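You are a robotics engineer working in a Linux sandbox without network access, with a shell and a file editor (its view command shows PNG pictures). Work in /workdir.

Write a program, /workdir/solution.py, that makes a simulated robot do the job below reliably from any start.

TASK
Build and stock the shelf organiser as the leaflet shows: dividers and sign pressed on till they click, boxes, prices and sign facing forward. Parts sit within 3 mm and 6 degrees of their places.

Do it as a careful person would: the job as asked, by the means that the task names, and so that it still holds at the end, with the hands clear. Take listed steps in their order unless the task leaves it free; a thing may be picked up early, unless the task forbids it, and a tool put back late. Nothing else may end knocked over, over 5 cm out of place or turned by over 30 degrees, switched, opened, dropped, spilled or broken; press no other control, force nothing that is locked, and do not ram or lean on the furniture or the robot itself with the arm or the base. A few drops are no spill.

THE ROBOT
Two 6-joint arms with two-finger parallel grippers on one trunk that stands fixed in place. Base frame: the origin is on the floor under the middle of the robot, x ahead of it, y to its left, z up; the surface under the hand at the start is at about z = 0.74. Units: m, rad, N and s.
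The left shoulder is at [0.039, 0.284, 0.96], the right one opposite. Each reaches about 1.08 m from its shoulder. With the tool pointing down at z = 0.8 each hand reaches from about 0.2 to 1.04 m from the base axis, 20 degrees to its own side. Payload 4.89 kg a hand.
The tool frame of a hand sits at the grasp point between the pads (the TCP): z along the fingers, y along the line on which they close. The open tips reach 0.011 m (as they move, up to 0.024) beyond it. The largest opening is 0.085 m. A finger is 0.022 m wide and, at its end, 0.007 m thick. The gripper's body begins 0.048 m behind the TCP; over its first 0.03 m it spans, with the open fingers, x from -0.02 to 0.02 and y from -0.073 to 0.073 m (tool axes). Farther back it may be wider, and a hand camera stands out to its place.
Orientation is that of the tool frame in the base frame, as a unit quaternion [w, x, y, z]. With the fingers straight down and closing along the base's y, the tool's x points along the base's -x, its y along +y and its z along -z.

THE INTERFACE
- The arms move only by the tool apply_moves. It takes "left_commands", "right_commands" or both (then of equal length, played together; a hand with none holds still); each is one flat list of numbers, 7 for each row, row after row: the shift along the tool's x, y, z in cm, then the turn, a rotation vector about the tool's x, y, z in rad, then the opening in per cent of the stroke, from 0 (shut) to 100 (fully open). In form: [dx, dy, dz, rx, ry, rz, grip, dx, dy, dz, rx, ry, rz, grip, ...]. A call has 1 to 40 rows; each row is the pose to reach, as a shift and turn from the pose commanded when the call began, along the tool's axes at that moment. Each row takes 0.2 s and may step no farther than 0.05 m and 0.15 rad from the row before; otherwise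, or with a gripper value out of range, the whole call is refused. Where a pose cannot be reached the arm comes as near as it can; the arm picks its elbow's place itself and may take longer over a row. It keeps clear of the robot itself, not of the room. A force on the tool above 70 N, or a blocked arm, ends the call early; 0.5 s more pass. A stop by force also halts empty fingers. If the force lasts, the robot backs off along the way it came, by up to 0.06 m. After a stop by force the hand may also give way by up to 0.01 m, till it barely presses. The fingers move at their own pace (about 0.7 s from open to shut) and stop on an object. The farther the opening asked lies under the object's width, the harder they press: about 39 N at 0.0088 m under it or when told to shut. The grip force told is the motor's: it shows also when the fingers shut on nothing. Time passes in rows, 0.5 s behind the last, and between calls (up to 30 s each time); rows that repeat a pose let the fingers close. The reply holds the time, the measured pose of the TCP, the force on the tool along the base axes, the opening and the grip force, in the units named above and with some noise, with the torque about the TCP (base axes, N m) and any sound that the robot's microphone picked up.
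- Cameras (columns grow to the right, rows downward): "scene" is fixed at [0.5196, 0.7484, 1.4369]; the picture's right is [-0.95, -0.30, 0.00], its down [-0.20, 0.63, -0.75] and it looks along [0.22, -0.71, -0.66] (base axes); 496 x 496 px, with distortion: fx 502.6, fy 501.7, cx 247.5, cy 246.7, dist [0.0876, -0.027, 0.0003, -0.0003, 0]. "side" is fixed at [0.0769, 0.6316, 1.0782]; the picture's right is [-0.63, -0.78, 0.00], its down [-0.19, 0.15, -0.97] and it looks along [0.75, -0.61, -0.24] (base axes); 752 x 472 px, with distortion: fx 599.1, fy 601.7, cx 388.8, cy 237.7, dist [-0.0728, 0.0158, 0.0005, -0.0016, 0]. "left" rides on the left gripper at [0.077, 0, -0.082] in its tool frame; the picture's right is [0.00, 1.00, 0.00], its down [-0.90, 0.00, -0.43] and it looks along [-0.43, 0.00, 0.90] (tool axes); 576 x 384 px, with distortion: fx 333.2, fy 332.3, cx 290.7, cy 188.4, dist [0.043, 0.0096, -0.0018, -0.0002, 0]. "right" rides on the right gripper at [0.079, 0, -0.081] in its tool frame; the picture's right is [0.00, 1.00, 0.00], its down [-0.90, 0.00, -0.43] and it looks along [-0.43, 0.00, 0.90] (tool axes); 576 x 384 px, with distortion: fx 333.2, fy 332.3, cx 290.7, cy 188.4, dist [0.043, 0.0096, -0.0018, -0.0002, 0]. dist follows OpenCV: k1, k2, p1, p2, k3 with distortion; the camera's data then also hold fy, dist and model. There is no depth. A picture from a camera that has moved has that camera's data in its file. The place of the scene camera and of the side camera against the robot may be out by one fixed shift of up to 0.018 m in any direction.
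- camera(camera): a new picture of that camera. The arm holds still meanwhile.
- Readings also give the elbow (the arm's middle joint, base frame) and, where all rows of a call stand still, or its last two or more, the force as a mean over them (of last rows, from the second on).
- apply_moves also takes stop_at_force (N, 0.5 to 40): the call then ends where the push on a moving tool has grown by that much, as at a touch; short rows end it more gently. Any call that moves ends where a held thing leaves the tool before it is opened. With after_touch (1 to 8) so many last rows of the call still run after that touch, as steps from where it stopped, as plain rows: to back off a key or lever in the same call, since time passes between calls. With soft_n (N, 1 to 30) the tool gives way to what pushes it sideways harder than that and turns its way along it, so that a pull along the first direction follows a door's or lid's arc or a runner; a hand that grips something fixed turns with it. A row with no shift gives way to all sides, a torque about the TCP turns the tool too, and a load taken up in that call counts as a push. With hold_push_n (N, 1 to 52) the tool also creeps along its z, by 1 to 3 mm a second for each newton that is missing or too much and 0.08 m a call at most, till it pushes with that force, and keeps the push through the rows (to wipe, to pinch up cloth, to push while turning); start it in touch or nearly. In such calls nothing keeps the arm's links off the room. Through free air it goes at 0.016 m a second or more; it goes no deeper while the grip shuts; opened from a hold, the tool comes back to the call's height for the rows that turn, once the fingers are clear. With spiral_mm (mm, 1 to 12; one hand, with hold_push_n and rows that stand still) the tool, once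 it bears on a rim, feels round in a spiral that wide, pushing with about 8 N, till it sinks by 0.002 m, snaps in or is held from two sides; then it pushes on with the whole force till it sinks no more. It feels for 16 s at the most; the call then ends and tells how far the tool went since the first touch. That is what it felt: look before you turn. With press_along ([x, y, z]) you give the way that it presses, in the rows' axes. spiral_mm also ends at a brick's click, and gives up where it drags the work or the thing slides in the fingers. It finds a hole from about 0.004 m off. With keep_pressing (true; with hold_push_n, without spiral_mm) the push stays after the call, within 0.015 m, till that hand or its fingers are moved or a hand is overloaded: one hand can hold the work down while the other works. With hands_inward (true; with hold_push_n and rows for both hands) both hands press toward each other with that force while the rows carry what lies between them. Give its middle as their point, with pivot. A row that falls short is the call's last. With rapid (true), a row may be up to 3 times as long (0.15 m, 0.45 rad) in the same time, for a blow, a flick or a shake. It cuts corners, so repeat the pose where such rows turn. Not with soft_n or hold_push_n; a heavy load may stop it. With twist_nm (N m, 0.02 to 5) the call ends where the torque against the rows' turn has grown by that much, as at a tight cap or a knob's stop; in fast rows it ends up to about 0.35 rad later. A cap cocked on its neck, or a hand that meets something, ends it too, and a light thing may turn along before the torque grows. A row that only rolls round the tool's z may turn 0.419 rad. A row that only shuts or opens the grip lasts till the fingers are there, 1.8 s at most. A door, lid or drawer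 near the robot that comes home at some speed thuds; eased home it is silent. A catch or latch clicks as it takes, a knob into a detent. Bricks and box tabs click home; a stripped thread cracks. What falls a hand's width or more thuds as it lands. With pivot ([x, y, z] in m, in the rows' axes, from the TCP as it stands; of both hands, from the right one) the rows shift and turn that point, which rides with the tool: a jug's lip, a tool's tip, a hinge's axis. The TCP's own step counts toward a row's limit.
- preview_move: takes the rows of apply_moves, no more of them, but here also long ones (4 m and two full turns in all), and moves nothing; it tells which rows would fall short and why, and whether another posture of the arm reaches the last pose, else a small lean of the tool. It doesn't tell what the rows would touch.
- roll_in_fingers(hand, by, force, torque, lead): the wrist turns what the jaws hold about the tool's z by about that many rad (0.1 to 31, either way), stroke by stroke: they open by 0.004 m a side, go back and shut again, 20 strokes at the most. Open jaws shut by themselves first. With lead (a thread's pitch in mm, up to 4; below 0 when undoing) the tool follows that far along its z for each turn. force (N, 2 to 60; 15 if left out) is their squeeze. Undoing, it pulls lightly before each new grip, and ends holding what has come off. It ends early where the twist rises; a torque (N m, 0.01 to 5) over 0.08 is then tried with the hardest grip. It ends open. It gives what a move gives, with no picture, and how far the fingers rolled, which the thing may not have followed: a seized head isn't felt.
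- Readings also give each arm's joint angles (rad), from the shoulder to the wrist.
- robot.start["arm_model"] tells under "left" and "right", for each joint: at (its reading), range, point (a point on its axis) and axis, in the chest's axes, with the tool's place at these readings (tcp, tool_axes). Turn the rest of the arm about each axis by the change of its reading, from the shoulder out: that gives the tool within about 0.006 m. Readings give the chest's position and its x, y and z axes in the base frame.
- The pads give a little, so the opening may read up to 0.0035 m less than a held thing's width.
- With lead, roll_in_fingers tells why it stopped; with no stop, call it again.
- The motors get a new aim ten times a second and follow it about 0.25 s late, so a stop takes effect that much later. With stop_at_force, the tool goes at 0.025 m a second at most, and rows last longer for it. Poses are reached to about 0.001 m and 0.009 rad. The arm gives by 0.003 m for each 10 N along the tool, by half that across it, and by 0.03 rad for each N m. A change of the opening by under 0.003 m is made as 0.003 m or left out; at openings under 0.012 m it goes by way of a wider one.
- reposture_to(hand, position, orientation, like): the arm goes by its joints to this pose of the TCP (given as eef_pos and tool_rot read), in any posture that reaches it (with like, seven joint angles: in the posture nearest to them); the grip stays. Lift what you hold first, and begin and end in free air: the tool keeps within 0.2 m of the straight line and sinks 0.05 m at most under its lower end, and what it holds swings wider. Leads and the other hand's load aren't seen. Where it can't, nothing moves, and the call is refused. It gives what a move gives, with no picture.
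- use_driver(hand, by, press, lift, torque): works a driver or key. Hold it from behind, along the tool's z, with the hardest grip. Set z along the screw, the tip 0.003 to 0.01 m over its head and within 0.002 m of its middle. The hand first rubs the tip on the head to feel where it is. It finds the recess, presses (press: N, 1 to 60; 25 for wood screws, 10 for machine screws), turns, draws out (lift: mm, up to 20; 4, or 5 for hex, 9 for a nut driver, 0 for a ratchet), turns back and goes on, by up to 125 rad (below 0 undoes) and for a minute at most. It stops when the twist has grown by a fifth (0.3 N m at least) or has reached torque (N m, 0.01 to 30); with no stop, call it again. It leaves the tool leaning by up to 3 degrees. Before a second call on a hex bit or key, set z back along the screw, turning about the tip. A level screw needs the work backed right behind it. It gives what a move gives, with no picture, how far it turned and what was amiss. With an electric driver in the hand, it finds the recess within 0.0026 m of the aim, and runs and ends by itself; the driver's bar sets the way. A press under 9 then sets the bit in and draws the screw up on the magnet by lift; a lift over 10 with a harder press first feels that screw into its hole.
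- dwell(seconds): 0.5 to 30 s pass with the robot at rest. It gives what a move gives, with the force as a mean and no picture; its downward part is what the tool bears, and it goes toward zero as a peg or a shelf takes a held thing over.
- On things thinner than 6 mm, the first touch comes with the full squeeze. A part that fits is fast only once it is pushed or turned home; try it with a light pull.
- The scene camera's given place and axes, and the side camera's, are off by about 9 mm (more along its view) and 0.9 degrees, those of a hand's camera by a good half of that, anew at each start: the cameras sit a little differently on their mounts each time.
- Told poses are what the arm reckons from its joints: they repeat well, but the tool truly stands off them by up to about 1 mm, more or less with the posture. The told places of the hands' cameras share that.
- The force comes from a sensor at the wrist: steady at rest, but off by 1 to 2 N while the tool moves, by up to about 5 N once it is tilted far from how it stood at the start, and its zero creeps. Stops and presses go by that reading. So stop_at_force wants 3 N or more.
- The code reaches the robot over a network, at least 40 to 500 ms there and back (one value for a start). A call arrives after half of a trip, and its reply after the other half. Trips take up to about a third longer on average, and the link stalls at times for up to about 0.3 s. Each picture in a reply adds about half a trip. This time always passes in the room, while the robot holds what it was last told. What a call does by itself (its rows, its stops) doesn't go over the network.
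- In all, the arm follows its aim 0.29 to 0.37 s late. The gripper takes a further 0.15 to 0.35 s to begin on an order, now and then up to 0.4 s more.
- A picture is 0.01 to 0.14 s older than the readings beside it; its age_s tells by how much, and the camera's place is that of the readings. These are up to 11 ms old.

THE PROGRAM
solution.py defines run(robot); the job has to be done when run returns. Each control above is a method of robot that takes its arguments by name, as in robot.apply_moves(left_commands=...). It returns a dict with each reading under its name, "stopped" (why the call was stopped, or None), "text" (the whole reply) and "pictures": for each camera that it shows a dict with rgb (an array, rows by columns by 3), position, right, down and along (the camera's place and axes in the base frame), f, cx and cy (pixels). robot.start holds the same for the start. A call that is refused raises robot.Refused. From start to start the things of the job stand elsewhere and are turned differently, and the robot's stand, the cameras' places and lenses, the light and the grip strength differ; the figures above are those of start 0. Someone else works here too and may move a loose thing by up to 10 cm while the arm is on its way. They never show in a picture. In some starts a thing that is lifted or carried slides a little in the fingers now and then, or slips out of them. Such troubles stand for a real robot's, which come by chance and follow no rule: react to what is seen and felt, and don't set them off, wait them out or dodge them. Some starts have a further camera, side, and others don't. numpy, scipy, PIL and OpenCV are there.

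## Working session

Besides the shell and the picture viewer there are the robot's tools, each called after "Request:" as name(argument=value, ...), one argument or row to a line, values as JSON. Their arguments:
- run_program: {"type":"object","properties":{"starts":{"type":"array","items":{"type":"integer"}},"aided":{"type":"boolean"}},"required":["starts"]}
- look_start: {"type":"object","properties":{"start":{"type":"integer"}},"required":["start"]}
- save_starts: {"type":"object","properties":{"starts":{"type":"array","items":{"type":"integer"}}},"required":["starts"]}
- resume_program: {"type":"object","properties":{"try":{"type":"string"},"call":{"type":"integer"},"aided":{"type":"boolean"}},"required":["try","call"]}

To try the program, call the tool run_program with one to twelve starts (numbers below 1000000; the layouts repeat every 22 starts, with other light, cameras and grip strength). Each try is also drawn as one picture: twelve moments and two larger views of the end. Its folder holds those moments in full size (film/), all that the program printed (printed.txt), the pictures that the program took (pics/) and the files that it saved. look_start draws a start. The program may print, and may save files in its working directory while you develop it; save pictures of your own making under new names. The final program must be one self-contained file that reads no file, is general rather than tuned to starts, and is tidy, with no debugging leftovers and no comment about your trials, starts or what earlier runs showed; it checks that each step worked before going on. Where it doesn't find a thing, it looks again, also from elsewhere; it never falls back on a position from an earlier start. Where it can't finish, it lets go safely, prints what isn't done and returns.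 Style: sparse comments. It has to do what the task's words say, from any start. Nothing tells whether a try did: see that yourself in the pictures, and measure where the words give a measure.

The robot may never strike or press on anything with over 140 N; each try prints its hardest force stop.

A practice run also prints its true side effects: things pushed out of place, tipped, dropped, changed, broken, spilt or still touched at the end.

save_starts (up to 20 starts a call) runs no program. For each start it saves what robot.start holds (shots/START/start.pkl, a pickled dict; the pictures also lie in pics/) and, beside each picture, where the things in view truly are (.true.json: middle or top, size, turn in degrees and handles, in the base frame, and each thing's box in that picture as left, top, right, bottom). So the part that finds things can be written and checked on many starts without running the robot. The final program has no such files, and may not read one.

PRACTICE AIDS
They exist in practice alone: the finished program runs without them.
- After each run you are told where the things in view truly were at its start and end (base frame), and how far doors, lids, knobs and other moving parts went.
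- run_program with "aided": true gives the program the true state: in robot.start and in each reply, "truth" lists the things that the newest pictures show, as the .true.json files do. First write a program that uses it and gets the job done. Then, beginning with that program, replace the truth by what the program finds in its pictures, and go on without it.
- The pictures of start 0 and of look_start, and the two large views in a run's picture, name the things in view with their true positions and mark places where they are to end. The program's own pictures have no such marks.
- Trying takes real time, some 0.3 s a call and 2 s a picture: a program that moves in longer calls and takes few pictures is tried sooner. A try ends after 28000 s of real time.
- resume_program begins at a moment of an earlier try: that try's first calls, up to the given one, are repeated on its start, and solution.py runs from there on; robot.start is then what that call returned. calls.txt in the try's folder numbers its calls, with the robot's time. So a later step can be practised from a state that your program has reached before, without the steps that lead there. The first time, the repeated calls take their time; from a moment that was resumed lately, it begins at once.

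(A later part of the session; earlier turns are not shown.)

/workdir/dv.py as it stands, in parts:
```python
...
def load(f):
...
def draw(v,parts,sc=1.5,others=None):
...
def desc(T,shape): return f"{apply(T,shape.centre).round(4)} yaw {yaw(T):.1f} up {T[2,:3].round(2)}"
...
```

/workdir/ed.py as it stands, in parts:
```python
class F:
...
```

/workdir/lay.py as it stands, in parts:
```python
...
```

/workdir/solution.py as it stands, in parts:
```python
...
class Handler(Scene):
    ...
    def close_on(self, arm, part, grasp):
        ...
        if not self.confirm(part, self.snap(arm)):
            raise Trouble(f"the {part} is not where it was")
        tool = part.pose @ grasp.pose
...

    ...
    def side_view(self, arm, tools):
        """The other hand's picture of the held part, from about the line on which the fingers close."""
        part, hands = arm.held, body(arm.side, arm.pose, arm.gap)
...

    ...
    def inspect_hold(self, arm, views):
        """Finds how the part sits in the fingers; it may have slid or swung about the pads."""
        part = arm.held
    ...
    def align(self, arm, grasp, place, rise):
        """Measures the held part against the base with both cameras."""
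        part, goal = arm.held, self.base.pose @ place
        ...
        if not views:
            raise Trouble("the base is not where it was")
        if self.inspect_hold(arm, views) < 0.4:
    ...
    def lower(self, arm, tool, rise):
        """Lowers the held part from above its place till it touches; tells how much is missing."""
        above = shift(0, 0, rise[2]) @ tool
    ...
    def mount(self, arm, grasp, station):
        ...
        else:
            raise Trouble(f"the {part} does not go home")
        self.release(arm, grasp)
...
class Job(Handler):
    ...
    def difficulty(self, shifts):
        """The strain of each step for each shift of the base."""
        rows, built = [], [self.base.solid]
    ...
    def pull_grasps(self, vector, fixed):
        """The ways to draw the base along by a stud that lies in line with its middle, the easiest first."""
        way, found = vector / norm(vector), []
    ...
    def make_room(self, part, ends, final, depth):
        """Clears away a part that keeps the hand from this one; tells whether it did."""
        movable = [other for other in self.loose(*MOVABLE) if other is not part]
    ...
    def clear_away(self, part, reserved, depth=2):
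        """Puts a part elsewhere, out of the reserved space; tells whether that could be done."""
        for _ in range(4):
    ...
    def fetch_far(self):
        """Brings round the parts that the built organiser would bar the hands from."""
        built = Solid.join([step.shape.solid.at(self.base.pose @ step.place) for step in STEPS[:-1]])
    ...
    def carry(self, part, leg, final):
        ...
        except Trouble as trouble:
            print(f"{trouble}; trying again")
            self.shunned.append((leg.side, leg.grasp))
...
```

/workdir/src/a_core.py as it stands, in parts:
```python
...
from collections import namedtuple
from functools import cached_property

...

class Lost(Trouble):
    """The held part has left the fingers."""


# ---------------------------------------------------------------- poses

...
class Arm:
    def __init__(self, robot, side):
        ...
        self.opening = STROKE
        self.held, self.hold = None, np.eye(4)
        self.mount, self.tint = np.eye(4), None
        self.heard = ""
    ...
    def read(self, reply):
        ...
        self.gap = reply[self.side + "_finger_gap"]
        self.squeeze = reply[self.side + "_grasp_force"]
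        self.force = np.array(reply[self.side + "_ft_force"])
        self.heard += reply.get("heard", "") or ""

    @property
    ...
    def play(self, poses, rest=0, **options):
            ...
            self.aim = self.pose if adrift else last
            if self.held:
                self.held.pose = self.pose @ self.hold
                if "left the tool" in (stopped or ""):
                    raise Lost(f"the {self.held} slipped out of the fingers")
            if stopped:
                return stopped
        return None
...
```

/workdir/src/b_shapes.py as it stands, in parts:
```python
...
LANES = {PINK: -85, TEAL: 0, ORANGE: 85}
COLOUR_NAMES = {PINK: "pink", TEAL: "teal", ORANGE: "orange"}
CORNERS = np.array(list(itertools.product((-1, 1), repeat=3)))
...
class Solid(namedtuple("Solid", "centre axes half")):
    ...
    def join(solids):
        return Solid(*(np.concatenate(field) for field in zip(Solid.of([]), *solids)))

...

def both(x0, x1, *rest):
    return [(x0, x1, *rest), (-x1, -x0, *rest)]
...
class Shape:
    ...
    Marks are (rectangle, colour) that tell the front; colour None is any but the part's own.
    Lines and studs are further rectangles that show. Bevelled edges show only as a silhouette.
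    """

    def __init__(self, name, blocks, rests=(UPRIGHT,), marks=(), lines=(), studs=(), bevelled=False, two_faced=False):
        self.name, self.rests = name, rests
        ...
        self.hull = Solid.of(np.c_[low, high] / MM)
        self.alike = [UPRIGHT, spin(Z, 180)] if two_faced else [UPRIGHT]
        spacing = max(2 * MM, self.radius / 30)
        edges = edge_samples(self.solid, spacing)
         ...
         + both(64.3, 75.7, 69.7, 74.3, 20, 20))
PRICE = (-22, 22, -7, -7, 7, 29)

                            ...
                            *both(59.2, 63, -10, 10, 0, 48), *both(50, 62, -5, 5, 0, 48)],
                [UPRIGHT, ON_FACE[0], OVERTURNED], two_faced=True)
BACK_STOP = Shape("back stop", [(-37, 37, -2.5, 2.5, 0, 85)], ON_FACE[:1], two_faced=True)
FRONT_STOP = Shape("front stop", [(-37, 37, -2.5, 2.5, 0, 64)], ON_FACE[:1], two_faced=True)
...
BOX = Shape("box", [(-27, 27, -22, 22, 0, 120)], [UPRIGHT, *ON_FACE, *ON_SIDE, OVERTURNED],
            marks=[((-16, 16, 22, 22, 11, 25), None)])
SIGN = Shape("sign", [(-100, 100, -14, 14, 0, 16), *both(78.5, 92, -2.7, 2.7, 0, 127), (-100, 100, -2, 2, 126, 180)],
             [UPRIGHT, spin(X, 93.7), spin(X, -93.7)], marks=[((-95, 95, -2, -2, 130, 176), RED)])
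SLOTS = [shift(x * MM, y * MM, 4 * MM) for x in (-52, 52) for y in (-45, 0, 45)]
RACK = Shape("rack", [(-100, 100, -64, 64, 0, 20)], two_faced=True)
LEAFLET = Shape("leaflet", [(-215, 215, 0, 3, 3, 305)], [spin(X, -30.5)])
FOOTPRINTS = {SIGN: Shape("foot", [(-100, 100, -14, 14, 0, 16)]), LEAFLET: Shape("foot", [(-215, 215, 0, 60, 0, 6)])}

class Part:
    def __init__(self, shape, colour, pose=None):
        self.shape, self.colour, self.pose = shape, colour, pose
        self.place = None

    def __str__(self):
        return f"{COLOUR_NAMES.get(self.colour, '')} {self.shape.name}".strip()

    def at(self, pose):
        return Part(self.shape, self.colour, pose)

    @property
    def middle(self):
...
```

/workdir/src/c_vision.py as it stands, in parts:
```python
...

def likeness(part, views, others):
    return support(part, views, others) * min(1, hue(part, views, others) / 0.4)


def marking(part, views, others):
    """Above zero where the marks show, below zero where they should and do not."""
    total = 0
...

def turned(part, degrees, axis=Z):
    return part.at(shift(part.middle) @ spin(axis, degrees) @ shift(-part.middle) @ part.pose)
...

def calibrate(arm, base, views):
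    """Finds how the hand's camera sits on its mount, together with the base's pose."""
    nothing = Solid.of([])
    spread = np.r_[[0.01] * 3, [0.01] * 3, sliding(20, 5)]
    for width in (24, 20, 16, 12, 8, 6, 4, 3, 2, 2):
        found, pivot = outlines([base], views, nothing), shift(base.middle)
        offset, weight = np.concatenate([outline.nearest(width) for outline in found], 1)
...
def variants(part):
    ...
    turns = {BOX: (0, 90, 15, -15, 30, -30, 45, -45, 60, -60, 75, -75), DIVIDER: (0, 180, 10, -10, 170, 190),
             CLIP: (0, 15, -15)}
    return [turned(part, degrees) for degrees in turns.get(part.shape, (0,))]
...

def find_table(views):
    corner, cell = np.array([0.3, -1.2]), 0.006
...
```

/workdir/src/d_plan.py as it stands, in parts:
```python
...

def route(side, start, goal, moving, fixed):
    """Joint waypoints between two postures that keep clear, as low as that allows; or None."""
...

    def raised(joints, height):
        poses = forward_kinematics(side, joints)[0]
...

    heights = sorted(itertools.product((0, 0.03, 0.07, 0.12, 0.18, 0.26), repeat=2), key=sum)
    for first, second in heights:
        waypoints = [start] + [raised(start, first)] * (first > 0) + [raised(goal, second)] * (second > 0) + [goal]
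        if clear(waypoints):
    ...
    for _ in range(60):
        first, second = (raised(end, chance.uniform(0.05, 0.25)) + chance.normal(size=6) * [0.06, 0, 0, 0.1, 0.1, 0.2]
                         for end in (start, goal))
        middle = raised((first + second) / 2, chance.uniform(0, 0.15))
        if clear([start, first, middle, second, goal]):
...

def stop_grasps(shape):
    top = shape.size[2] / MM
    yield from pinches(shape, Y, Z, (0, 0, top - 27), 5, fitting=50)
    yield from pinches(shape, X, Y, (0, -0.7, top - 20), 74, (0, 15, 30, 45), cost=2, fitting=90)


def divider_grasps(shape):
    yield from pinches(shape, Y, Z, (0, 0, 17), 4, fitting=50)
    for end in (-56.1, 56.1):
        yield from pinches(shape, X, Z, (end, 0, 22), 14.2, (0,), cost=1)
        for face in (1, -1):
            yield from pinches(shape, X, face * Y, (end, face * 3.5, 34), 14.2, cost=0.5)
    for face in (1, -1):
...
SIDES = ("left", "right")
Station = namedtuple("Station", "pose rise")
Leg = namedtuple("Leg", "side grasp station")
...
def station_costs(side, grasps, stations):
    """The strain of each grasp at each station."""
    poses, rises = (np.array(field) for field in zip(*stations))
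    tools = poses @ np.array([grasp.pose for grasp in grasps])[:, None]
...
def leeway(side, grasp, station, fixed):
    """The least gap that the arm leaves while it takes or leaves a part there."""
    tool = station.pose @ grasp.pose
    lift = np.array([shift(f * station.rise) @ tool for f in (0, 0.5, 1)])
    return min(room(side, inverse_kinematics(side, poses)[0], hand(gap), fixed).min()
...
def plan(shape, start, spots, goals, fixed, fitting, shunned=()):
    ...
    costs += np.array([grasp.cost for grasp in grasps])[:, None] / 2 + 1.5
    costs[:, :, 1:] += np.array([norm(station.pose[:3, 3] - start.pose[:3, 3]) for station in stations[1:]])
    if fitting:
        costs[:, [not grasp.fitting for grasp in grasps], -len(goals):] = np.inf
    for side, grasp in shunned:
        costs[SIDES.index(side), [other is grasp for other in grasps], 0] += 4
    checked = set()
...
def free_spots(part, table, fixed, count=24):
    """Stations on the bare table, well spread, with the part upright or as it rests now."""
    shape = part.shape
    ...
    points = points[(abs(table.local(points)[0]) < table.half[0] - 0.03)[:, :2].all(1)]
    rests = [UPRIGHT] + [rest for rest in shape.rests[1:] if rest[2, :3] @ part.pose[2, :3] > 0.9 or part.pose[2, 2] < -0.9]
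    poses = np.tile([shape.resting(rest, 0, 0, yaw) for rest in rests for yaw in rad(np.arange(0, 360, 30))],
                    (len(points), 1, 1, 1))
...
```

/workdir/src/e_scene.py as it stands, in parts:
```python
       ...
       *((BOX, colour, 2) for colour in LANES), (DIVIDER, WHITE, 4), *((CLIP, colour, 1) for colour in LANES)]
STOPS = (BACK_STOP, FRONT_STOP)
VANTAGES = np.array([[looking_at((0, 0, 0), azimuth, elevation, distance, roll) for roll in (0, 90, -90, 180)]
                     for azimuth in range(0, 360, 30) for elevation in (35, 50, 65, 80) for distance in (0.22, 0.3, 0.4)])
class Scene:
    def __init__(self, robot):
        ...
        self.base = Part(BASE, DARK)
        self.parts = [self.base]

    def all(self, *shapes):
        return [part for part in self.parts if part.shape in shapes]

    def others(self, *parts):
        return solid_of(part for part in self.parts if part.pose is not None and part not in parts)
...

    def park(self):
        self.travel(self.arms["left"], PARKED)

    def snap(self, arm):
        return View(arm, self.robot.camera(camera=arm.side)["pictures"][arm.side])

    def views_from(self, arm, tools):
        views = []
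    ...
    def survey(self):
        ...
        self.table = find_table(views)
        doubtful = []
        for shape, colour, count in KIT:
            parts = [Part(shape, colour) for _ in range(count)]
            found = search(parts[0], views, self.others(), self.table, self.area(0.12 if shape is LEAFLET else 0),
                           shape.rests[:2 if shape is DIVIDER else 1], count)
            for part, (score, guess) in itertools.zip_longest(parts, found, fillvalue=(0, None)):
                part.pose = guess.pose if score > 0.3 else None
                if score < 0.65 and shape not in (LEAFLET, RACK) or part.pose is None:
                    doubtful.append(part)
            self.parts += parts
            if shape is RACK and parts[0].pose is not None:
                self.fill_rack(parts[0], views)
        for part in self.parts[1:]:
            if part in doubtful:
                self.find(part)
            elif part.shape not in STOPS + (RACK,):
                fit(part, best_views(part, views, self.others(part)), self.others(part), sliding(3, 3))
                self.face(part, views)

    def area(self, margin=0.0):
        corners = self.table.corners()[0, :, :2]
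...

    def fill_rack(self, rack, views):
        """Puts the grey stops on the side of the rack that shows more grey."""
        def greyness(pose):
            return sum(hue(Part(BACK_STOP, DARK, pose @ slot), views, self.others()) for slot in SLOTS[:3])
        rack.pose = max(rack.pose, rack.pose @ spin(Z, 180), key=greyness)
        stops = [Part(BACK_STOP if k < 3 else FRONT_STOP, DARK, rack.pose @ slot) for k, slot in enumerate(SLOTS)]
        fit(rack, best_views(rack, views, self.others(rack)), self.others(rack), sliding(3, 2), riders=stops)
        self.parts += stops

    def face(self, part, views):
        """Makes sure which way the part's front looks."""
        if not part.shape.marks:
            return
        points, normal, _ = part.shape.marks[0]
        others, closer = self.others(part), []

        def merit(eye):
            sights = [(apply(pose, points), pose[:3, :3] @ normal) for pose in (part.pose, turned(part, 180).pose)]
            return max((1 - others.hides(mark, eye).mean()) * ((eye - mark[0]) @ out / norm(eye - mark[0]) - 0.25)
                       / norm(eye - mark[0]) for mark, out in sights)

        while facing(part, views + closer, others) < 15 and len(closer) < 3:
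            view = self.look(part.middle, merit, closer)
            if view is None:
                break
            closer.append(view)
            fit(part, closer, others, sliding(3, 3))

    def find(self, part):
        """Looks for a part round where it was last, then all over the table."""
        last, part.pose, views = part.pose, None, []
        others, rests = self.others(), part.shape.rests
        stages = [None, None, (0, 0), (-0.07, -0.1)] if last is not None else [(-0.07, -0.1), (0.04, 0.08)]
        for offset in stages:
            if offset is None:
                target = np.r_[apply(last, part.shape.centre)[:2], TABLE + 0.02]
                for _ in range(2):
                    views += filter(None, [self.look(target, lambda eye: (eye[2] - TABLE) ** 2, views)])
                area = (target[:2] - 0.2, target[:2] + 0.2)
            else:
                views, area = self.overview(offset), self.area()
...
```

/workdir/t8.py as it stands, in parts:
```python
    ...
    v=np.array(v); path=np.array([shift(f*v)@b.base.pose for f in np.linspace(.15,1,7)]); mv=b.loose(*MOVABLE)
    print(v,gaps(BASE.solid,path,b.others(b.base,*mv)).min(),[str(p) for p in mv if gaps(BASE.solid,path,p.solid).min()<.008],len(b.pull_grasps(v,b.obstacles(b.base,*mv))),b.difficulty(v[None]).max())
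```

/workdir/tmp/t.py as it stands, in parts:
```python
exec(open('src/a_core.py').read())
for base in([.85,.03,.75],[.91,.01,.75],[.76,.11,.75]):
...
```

```bash
cd /workdir && python3 - <<'E'
from ed import F
with F('src/b_shapes.py') as f:
    f.rep('''RACK = Shape("rack", [(-100, 100, -64, 64, 0, 20)], two_faced=True)
''','''RACK = Shape("rack", [(-98.5, 98.5, -62, 62, 0, 20)], two_faced=True,
             lines=[(x - 38, x + 38, y - 2.9, y + 2.9, 20, 20) for x, y in POCKETS])
''')
    f.rep("SLOTS = [shift(x * MM, y * MM, 4 * MM) for x in (-52, 52) for y in (-45, 0, 45)]\n","")
    f.rep("PRICE = (-22","POCKETS = [(x, y) for x in (-52, 52) for y in (-45, 0, 45)]\nSLOTS = [shift(x * MM, y * MM, 4 * MM) for x, y in POCKETS]\nPRICE = (-22")
with F('src/c_vision.py') as f:
    f.rep("CLIP: (0, 15, -15)}","CLIP: (0, 15, -15), BASE: (0, 180)}")
    f.rep('''def likeness(part, views, others):
    return support(part, views, others) * min(1, hue(part, views, others) / 0.4)
''','''def likeness(part, views, others):
    """How well edges and colour bear out a part there; nothing counts for one that lies within another."""
    if part.shape is not LEAFLET and (others.distance(apply(part.pose, part.shape.skin)) == 0).any(0).mean() > 0.3:
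        return 0.0
    return support(part, views, others) * min(1, hue(part, views, others) / 0.4)
''')
    f.rep('''def find_table(views):''','''class Sketch:
    """The straight edges in a view that none of the known parts accounts for."""

    BINS = 16

    def __init__(self, view, parts):
        self.view, self.eye = view, view.camera[:3, 3]
        red, yellow, light = view.chroma()
        detector = cv2.createLineSegmentDetector()
        found = [detector.detect(np.uint8(np.clip(128 + gain * (channel - np.median(channel)), 0, 255)))[0]
                 for channel, gain in ((light, 90), (yellow, 250), (red, 200))]
        strokes = np.concatenate([np.zeros((0, 1, 4))] + [lines for lines in found if lines is not None]).reshape(-1, 2, 2)
        strokes = strokes[norm(strokes[:, 1] - strokes[:, 0], axis=1) > 9]
        known = [np.stack([o.pixels - 4 * o.along, o.pixels + 4 * o.along], 1) for o in outlines(parts, [view], NOTHING)]
        dots = np.linspace(strokes[:, 0], strokes[:, 1], 7)
        explained = self.read(self.nearness(np.concatenate([strokes[:0], *known])), dots, strokes[:, 1] - strokes[:, 0])
        bare = self.read(view.uncovered(NOTHING)[None].repeat(self.BINS, 0), dots, X[:2])
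        self.strokes = strokes[(explained.mean(0) < 0.5) & (bare.mean(0) > 0.6)]
        self.near = self.nearness(self.strokes)
        self.rays = np.dstack([self.strokes, np.ones((len(self.strokes), 2))]) @ np.linalg.inv(view.matrix[:, :3]).T

    def heading(self, ways):
        return np.rint(np.arctan2(ways[..., 1], ways[..., 0]) / np.pi * self.BINS).astype(int) % self.BINS

    def nearness(self, strokes):
        """For each heading and pixel, how near a stroke of about that heading passes."""
        blank = np.ones((self.BINS, *self.view.inside.shape), np.uint8)
        for (a, b), heading in zip(strokes.round().astype(int).tolist(), self.heading(strokes[:, 1] - strokes[:, 0])):
            for k in (-1, 0, 1):
                cv2.line(blank[(heading + k) % self.BINS], a, b, 0)
        return np.array([np.exp(-(cv2.distanceTransform(sheet, cv2.DIST_L2, 3).clip(0, 20) / 2.5) ** 2) for sheet in blank])

    def read(self, sheets, pixels, ways):
        columns, rows = np.moveaxis(np.rint(pixels.clip(0, np.array(sheets.shape[:0:-1]) - 1)).astype(int), -1, 0)
        return sheets[self.heading(ways), rows, columns]

    def backing(self, points, ways):
        pixels = self.view.project(points)[0]
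        return self.read(self.near, pixels, self.view.project(points + MM * ways)[0] - pixels)


def edges_in_space(sketches, target, others, longest, count=40):
    """The straight edges near the target on which the sketches agree best."""
    edges = []
    for a, b in itertools.permutations(sketches, 2):
        planes = np.cross(b.rays[:, 0], b.rays[:, 1])
        depths = (planes @ (b.eye - a.eye)) / (a.rays @ planes.T + 1e-12)
        ends = (a.eye + a.rays[:, :, None] * depths[..., None]).swapaxes(1, 2).reshape(-1, 2, 3)
        length = norm(ends[:, 1] - ends[:, 0], axis=1)
        within = (abs(ends - np.r_[target[:2], TABLE + 0.1]) < (0.25, 0.25, 0.1)).all((1, 2))
        edges.append(ends[within & (length > 0.02) & (length < 1.1 * longest)])
    edges = np.concatenate(edges)
    ways, dots = edges[:, 1] - edges[:, 0], np.linspace(edges[:, 0], edges[:, 1], 6)
    length = norm(ways, axis=1)
    merit = np.mean([sketch.backing(dots, ways / length[:, None]) for sketch in sketches], (0, 1)) * length ** 0.3
    best = []
    for edge in edges[np.argsort(-merit)[:20 * count]]:
        printed = (others.distance(edge) < MM).any(0).all()
        if not printed and all(min(abs(edge - other).max(), abs(edge[::-1] - other).max()) > 4 * MM for other in best):
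            best.append(edge)
    return best[:count]


def along(edge):
    """A pose at the edge's start whose x runs along it."""
    return frame(Rotation.align_vectors([edge[1] - edge[0]], [X])[0].as_matrix(), edge[0])


def trace(part, views, parts, target):
    """Fits a part that lies near the target in any attitude: its score and the part."""
    shape, others, sketches = part.shape, solid_of(parts), [Sketch(view, parts) for view in views]
    ribs = [(norm(b - a), inv(along((a, b)))) for corners in shape.solid.corners()
            for (a, p), (b, q) in itertools.permutations(zip(corners, CORNERS), 2) if (p != q).sum() == 1]
    rolls = np.array([spin(X, degrees) for degrees in range(0, 360, 10)])
    chosen = np.random.default_rng(0).permutation(len(shape.edges))[:50]
    guesses = []
    for edge in edges_in_space(sketches, target, others, shape.size.max()):
        fitting = [rib for length, rib in ribs if 0.5 < norm(edge[1] - edge[0]) / length < 1.3]
        for pivot in (along(edge), along(edge[::-1])) if fitting else ():
            poses = (pivot @ rolls @ np.array(fitting)[:, None]).reshape(-1, 4, 4)
            lowest = (poses[:, 2, :3] @ shape.vertices.T).min(1) + poses[:, 2, 3] - TABLE
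            poses = poses[(lowest > -0.006) & (lowest < 0.13)]
            if len(poses):
                turns = poses[:, :3, :3].swapaxes(1, 2)
                points, ways = shape.edges[chosen] @ turns + poses[:, None, :3, 3], shape.ways[chosen] @ turns
                merit = np.mean([sketch.backing(points, ways) for sketch in sketches], (0, 2))
                guesses.append((merit.max(), part.at(poses[merit.argmax()]), pivot))
    found = [(0, None)]
    for _, guess, pivot in sorted(guesses, key=lambda entry: -entry[0])[:12]:
        fit(guess, views, others, np.r_[5 * MM, 2 * MM, 2 * MM, rad([7, 3, 3])], pivot)
        fit(guess, views, others, np.r_[[2 * MM] * 3, rad([2, 2, 2])])
        found.append((likeness(guess, views, others), guess))
    return max(found, key=lambda entry: entry[0])


def find_table(views):''')
    f.rep('''    nothing = Solid.of([])
''','')
    f.t=f.t.replace("views, nothing)","views, NOTHING)").replace("Solid.of([])","NOTHING")
with F('src/b_shapes.py') as f:
    f.rep('''def both(x0''','''NOTHING = Solid.of([])


def both(x0''')
for n in ('e_scene','f_job'):
    with F(f'src/{n}.py') as f: f.t=f.t.replace("Solid.of([])","NOTHING")
E
cat > t9.py <<'E'
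from dv import *
for run,idx,sh,col in (('011_start11',[82,83,84,85],FRONT_STOP,WHITE|DARK),('011_start11',[82,83],FRONT_STOP,WHITE|DARK),('011_start11',[35,36],DIVIDER,WHITE)):
  W=loadrun(run,idx); V=list(W.values()); parts=V[0].parts
  t0=time.time(); tg=np.mean([v.camera[:3,3]+v.camera[:3,2]*(v.camera[2,3]-.76)/-v.camera[2,2] for v in V],0)
  s,g=trace(Part(sh,col),V,parts,tg); print(s,desc(g.pose,sh),time.time()-t0,hue(g,V,solid_of(parts)))
  if len(idx)==4:
    ims=[]
    for v in V:
        im=draw(v,[g],1.2,Solid.join([solid_of(parts),g.solid]))
        for a,b in Sketch(v,parts).strokes: cv2.line(im,tuple((a*1.2).astype(int)),tuple((b*1.2).astype(int)),(0,0,255))
        ims.append(im)
    mont(ims,2,'tmp/a.png')
E
python3 t9.py
```

```text
0.8032463890855963 [0.7762 0.3992 0.7642] yaw 62.7 up [-0.01  1.   -0.04] 2.066852569580078 0.8558659217877095
0.8103255513760683 [0.7764 0.3989 0.7656] yaw 62.9 up [-0.01  0.99 -0.15] 1.367248296737671 0.8574610244988864
0.8878285372188326 [0.9561 0.2957 0.7503] yaw -49.5 up [ 0.    1.   -0.01] 2.3037402629852295 0.9161184210526315
```

View /workdir/tmp/a.png

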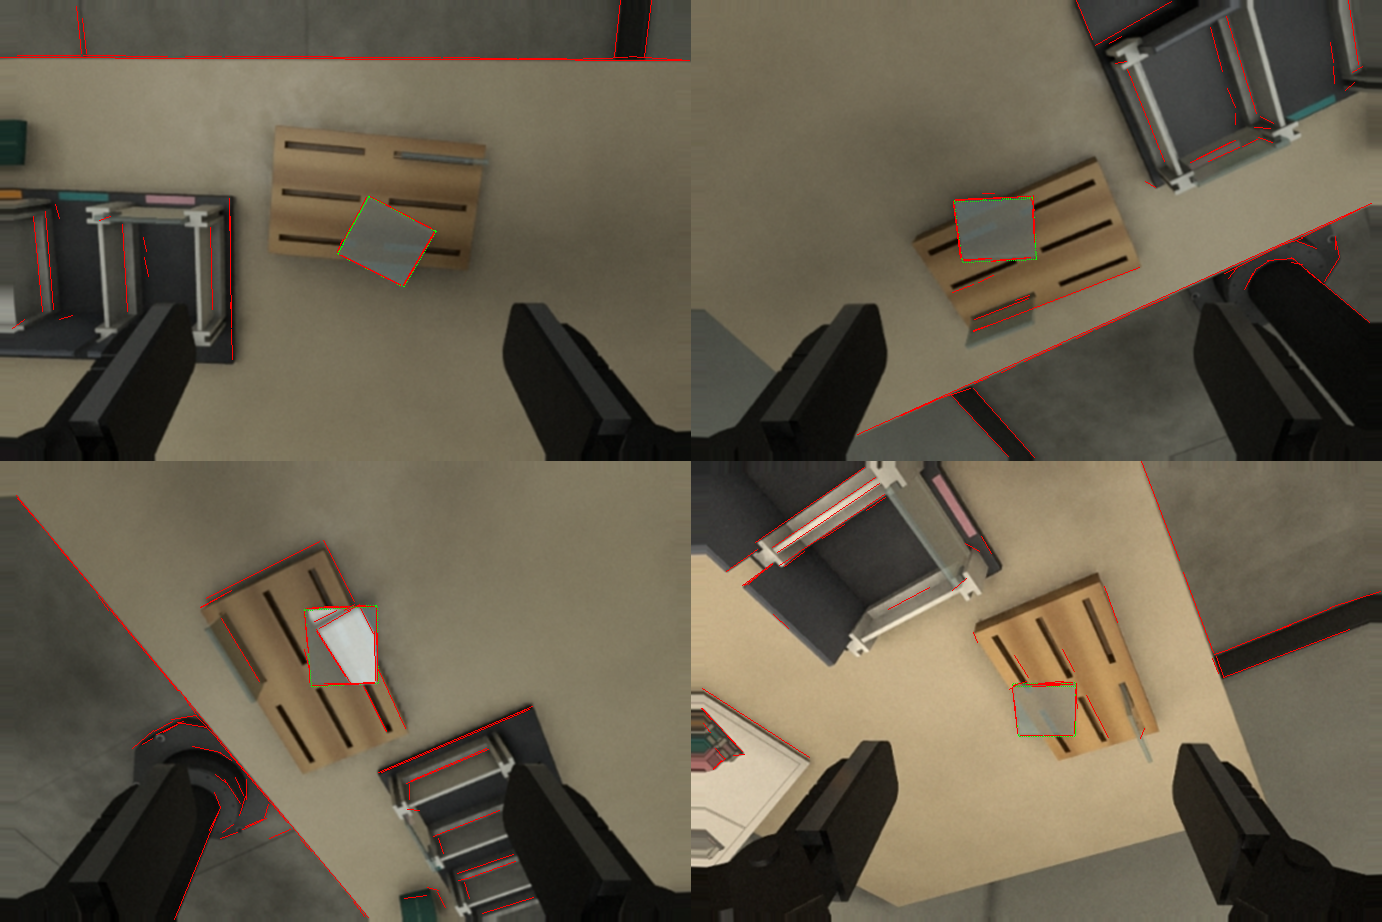

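```bash
cd /workdir && cat > t9.py <<'E'
from dv import *
W=loadrun('011_start2',range(22)); P=pickle.load(open('runs/011_start2/survey.pkl','rb')); parts=[Part(SH[n],c,p) for n,c,p,_ in P['parts']]
ims=[]
for p in [q for q in parts if q.shape is BOX][::2]:
    oth=solid_of([q for q in parts if q is not p])
    for T,w,h in((frame(np.array([X,-Z,Y]).T,(-.027,-.022,.12)),54,120),(frame(np.array([-X,-Z,-Y]).T,(.027,.022,.12)),54,120),(frame(np.array([Y,-Z,-X]).T,(.027,-.022,.12)),44,120),(frame(np.array([X,-Y,-Z]).T,(-.027,.022,.12)),54,44)):
        F_=p.pose@T; pts=apply(F_,np.array([[a*w*MM,b*h*MM,-.001] for a in(.1,.5,.9) for b in(.1,.5,.9)]))
        v=max(W.values(),key=lambda v:v.sees(pts,oth).mean()**3*(-(v.camera[:3,3]-pts[4])@F_[:3,2])/norm(v.camera[:3,3]-pts[4])**2)
        M=v.matrix@F_@np.array([[1/3e3,0,0],[0,1/3e3,0],[0,0,0],[0,0,1]]); im=np.zeros((360,100 if 0 else 162,3),np.uint8)
        im[:h*3,:w*3]=cv2.warpPerspective(v.image,M,(w*3,h*3),flags=cv2.INTER_CUBIC|cv2.WARP_INVERSE_MAP).clip(0,255)[...,::-1]; ims.append(im)
mont(ims,6,'tmp/a.png')
import collections
for name,blk,bev in(('sharp',(37,2.5,0),0),('bev',(37,2.5,0),1),('bev.5',(36.6,2.2,.6),1),('bev1',(36.4,2,1),1)):
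  R=collections.defaultdict(list)
  for run in('011_start2','011_start16'):
    raw=pickle.load(open(f'runs/{run}/views.pkl','rb')); idx=[k for k,v in enumerate(raw) if any(f[0]=='done' and 'stop' in f[1] for f in v.get('fits',[]))]
    W=list(loadrun(run,idx).values())
    for V in zip(W[::2],W[1::2]):
        _,p,ref=V[0].fits[-1]; top=p.shape.size[2]/MM
        for v in V: v.told=v.tolds[-1]
        s=Shape('s',[(-blk[0],blk[0],-blk[1],blk[1],blk[2],top-blk[2])],bevelled=bev); g=Part(s,DARK,ref); oth=solid_of(rest_of(V[0],p,ref))
        fit(g,V,oth,np.r_[4*MM,4*MM,4*MM,0,0,rad(3)]); R[p.shape.name].append([*(inv(ref)@g.pose)[:3,3]/MM,support(g,V,oth)])
  print(name,{k:(np.mean(v,0).round(2).tolist(),np.std(v,0).round(2).tolist()) for k,v in R.items()})
E
python3 t9.py
```

```text
sharp {'back stop': ([-0.02, -0.27, -1.01, 0.77], [0.19, 0.21, 0.58, 0.05]), 'front stop': ([0.11, 0.84, 0.37, 0.75], [0.47, 1.51, 2.53, 0.07])}
bev {'back stop': ([-0.1, -0.32, -1.06, 0.85], [0.2, 0.09, 0.2, 0.03]), 'front stop': ([0.23, -0.04, -0.42, 0.73], [0.35, 0.26, 0.76, 0.06])}
bev.5 {'back stop': ([-0.06, -0.39, -0.46, 0.82], [0.22, 0.08, 0.15, 0.03]), 'front stop': ([0.28, -0.1, 0.3, 0.84], [0.61, 0.24, 0.27, 0.06])}
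bev1 {'back stop': ([-0.23, -0.52, 0.45, 0.79], [0.27, 0.45, 0.16, 0.06]), 'front stop': ([0.25, -0.35, 1.0, 0.79], [0.67, 0.64, 0.15, 0.05])}
```

View /workdir/tmp/a.png

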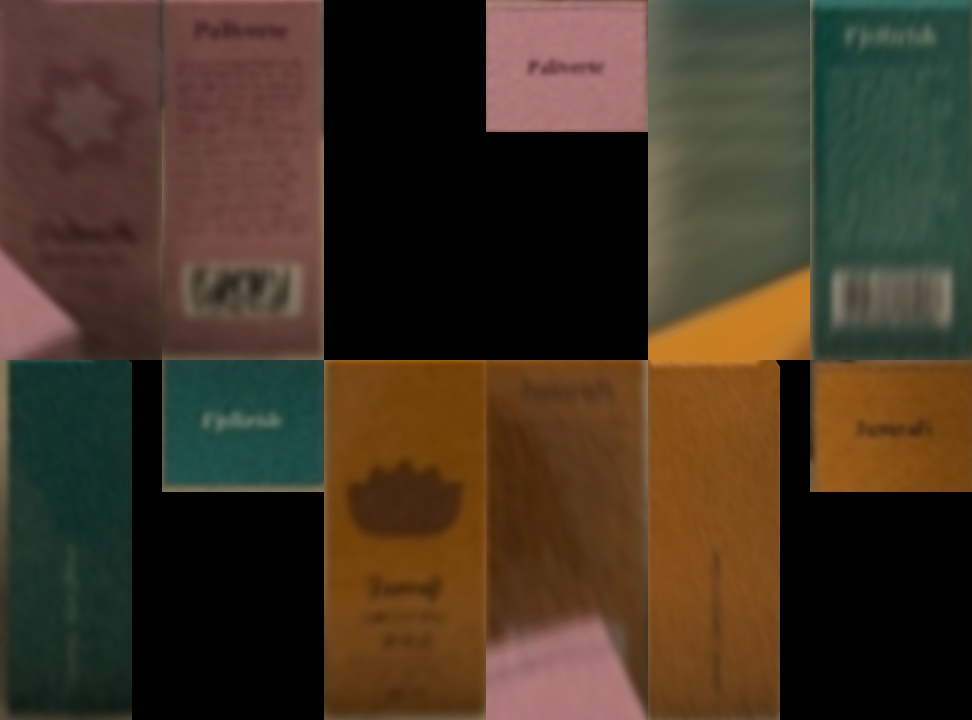

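```bash
cd /workdir && cp -r src src_011 && python3 - <<'E'
from ed import F
with F('src/a_core.py') as f:
    f.rep('''class Lost(Trouble):
    """The held part has left the fingers."""


''','')
    f.rep('''        self.held, self.hold = None, np.eye(4)
''','''        self.held = self.hold = self.grasp = self.source = None
''')
    f.rep('''        self.squeeze = reply[self.side + "_grasp_force"]
        self.force = np.array(reply[self.side + "_ft_force"])
        self.heard += reply.get("heard", "") or ""
''','''        self.heard += reply.get("heard") or ""

    def feel(self, stopped=None):
        """Keeps track of the held part."""
        if self.held:
            self.held.pose = self.pose @ self.hold
            if "left the tool" in (stopped or "") or self.gap < self.grasp.width - 3 * MM:
                part, self.held = self.held, None
                part.forget()
                raise Trouble(f"the {part} slipped out of the fingers")
''')
    f.span('''            if self.held:
                self.held.pose = self.pose @ self.hold
                if "left''','''            if stopped:
''','''            self.feel(stopped)
''')
with F('src/b_shapes.py') as f:
    f.rep('''    Lines and studs are further rectangles that show. Bevelled edges show only as a silhouette.
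''','''    Lines and studs are further rectangles that show. Bevelled edges show only as a silhouette.
    A half turn about one of the axes leaves the shape as it is, but for its marks.
''')
    f.rep("bevelled=False, two_faced=False):","bevelled=False, axes=(Z,)):")
    f.rep('''        self.alike = [UPRIGHT, spin(Z, 180)] if two_faced else [UPRIGHT]
''','''        self.flips = [UPRIGHT] + [shift(self.centre) @ spin(axis, 180) @ shift(-self.centre) for axis in axes]
        self.alike = self.flips[:1] if marks else self.flips
''')
    f.rep("[UPRIGHT, ON_FACE[0], OVERTURNED], two_faced=True)","[UPRIGHT, ON_FACE[0], OVERTURNED])")
    f.span('BACK_STOP = ','CLIP = ','''BACK_STOP = Shape("back stop", [(-36.6, 36.6, -2.2, 2.2, 0.6, 84.4)], ON_FACE[:1], bevelled=True, axes=(Z, X, Y))
FRONT_STOP = Shape("front stop", [(-36.6, 36.6, -2.2, 2.2, 0.6, 63.4)], ON_FACE[:1], bevelled=True, axes=(Z, X, Y))
''')
    f.rep("marks=[((-16, 16, 22, 22, 11, 25), None)])","marks=[((-16, 16, 22, 22, 11, 25), None)], axes=(Z, X, Y))")
    f.rep(" 0, 20)], two_faced=True,\n"," 0, 20)],\n")
    f.rep("COLOUR_NAMES =","CLEAR = WHITE | DARK\nCOLOUR_NAMES =")
    f.rep('''class Part:
    def __init__(self, shape, colour, pose=None):
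        self.shape, self.colour, self.pose = shape, colour, pose
        self.place = None
''','''class Part:
    """A thing on the table. One that sits on the base or in the rack has that as its carrier, and a place on it."""

    def __init__(self, shape, colour, pose=None):
        self.shape, self.colour, self.pose = shape, colour, pose
        self.carrier = self.place = self.last = self.taken_at = None
        self.unsure, self.corrections = False, 0

    def forget(self):
        if self.pose is not None:
            self.last, self.pose, self.carrier = self.pose, None, None
''')
with F('src/c_vision.py') as f:
    f.span("def turned(","def calibrate(",'''def turned(part, degrees):
    return part.at(shift(part.middle) @ spin(Z, degrees) @ shift(-part.middle) @ part.pose)


def flipped(part):
    """The poses that only the part's marks tell apart."""
    standing = part.pose[2, 2] > 0.9 and not part.unsure
    return [part.at(part.pose @ flip) for flip in part.shape.flips[:2 if standing else None]]


def facing(part, views, others):
    """Turns the part the way that its marks say; tells how clearly they do."""
    ranked = sorted(((marking(rival, views, others), rival) for rival in flipped(part)), key=lambda entry: -entry[0])
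    part.pose = ranked[0][1].pose
    return ranked[0][0] - ranked[1][0]


''')
    f.rep('''    return max(found, key=lambda entry: entry[0])


def find_table''','''    return max(found, key=lambda entry: entry[0])


def find_table''')
    f.rep('''        found.append((likeness(guess, views, others), guess))
''','''        found.append((likeness(guess, views, others), guess))
''')
with F('src/d_plan.py') as f:
    f.span("def stop_grasps","def divider_grasps",'''def stop_grasps(shape):
    top = 2 * shape.centre[2] / MM
    grasps = list(pinches(shape, Y, Z, (0, 0, top - 27), 5, fitting=50))
    for sign in (1, -1):
        grasps += pinches(shape, Y, sign * X, (sign * 15, 0, top - 14), 5, cost=2, fitting=90)
        grasps += pinches(shape, X, sign * Y, (0, -sign * 1.8, top - 20), 74, LEANS[:7], cost=2, fitting=90)
        if top < 75:
            grasps += pinches(shape, Z, sign * Y, (0, -sign * 1.8, top / 2), top, LEANS[:5], cost=2)
    return grasps + [grasp._replace(pose=shape.flips[3] @ grasp.pose, cost=grasp.cost + 5) for grasp in grasps]


''')
    f.rep('Station = namedtuple("Station", "pose rise")','Station = namedtuple("Station", "pose rise drop", defaults=[0.0])')
    f.rep("poses, rises = (np.array(field) for field in zip(*stations))","poses, rises, _ = (np.array(field) for field in zip(*stations))")
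    f.rep('''    tool = station.pose @ grasp.pose
    lift''','''    tool = shift(0, 0, 2 * MM) @ station.pose @ grasp.pose
    lift''')
    f.rep('''    costs[:, :, 1:] += np.array([norm(station.pose[:3, 3] - start.pose[:3, 3]) for station in stations[1:]])
''','''    costs += np.array([norm(station.pose[:3, 3] - start.pose[:3, 3]) + 200 * station.drop for station in stations])
''')
    f.rep("for other in grasps], 0] += 4","for other in grasps], 0] += 2")
    f.rep('''    rests = [UPRIGHT] + [rest for rest in shape.rests[1:] if rest[2, :3] @ part.pose[2, :3] > 0.9 or part.pose[2, 2] < -0.9]
''','''    rests = [rest for rest in shape.rests
             if rest is shape.rests[0] or rest[2, :3] @ part.pose[2, :3] > 0.5 or part.pose[2, 2] < -0.9]
''')
    f.rep("with the part upright or as it rests now","with the part upright or about as it rests now")
    f.rep('''def route(side''','''def raised(side, joints, height):
    above, stretch = inverse_kinematics(side, shift(0, 0, height) @ forward_kinematics(side, joints)[0])
    return above if reachable(above, stretch) else joints - height / 0.8 * np.eye(6)[1]


def route(side''')
    f.span("    def raised(joints, height):","    heights = sorted","")
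    f.t=f.t.replace("raised(start,","raised(side, start,").replace("raised(goal,","raised(side, goal,").replace("raised(end,","raised(side, end,").replace("raised((first","raised(side, (first")
with F('src/e_scene.py') as f:
    f.rep('''    def others(self, *parts):''','''    def riders(self, carrier):
        return [part for part in self.parts if part.carrier is carrier]

    def put(self, carrier, pose):
        carrier.pose = pose
        for part in self.riders(carrier):
            part.pose = pose @ part.place

    def others(self, *parts):''')
    f.span("    def snap(self","    def views_from",'''    def lift_clear(self, arm):
        """Raises a hand above whatever may stand on the table."""
        height = TABLE + 0.23 - arm.aim[2, 3]
        if height > 0.01:
            with suppress(Blocked):
                self.move(arm, forward_kinematics(arm.side, raised(arm.side, arm.joints, height))[0])

    def snap(self, arm):
        reply = self.robot.camera(camera=arm.side)
        for either in self.arms.values():
            either.read(reply)
            either.feel()
        return View(arm, reply["pictures"][arm.side])

''')
    f.span("        doubtful = []\n","    def area(",'''        for shape, colour, count in KIT:
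            parts = [Part(shape, colour) for _ in range(count)]
            found = search(parts[0], views, self.others(), self.table, self.area(0.12 if shape is LEAFLET else 0),
                           shape.rests[:2 if shape is DIVIDER else 1], count)
            self.parts += parts
            for part, (score, guess) in itertools.zip_longest(parts, found, fillvalue=(0, None)):
                part.pose, part.unsure = guess.pose if score > 0.3 else None, score < 0.65 and shape is not LEAFLET
            if shape is RACK:
                self.fill_rack(parts[0], views)
        for part in self.all(*MOVABLE):
            if part.unsure:
                part.forget()
                part.unsure = False
                self.find(part)
            elif part.pose is not None:
                fit(part, best_views(part, views, self.others(part)), self.others(part), sliding(3, 3))
                self.face(part, views)

''')
    f.span("    def fill_rack(",None,'''    def fill_rack(self, rack, views):
        """Puts the grey stops on the side of the rack that shows more grey."""
        def greyness(pose):
            return sum(hue(Part(BACK_STOP, DARK, pose @ slot), views, self.others()) for slot in SLOTS[:3])

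        if rack.pose is None:
            self.find(rack)
        for k, slot in enumerate(SLOTS):
            stop = Part(BACK_STOP, DARK) if k < 3 else Part(FRONT_STOP, CLEAR)
            stop.carrier, stop.place = rack, slot
            self.parts.append(stop)
        self.put(rack, max(rack.pose, rack.pose @ spin(Z, 180), key=greyness))
        stops = self.riders(rack)
        others = self.others(rack, *stops)
        fit(rack, best_views(rack, views, others), others, sliding(3, 2), riders=stops)

    def face(self, part, views):
        """Makes sure which way the part's front looks, if its marks can be seen."""
        if not part.shape.marks:
            return
        points, normal, _ = part.shape.marks[0]
        others, closer = self.others(part), []
        cover = Solid.join([others, self.table.grown(-MM)])

        def merit(eye):
            sights = [(apply(rival.pose, points), rival.pose[:3, :3] @ normal) for rival in flipped(part)]
            return max((1 - cover.hides(mark, eye).mean()) * ((eye - mark[0]) @ out / norm(eye - mark[0]) - 0.25)
                       / norm(eye - mark[0]) for mark, out in sights)

        while (lead := facing(part, views + closer, others)) < 15 and len(closer) < 3:
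            view = self.look(part.middle, merit, closer)
            if view is None:
                break
            closer.append(view)
            fit(part, closer, others, sliding(3, 3))
        part.unsure = lead < 15

    def audit(self, views):
        """Forgets the loose parts that the views do not show where they were."""
        for part in self.all(RACK, *MOVABLE):
            if part.pose is not None and part.carrier is None:
                others, seen = self.others(part), part.at(part.pose)
                near = [view for view in views if norm(view.camera[:3, 3] - part.middle) < 0.55]
                if sum(map(len, outlines([part], near, others))) > 150 and support(part, near, others) < 0.6:
                    fit(seen, near, others, sliding(4, 4))
                    note("audit", seen, near, part.pose, None, part, likeness(seen, near, others))
                    if likeness(seen, near, others) < 0.4:
                        part.forget()

    def find(self, part):
        """Looks for a part round where it was last, then all over the table."""
        for rider in self.riders(part):
            rider.pose = None
        for arm in self.arms.values():
            self.lift_clear(arm)
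        target, views, best = None if part.last is None else part.at(part.last).middle, [], (0, None)
        for offset in (None, None, (0, 0), (-0.07, -0.1), (0.04, 0.08)):
            if offset:
                views = self.overview(offset)
                found = search(part, views, self.others(), self.table, self.area(), part.shape.rests)
                target, views = found[0][1].middle if found else target, []
            if target is None:
                continue
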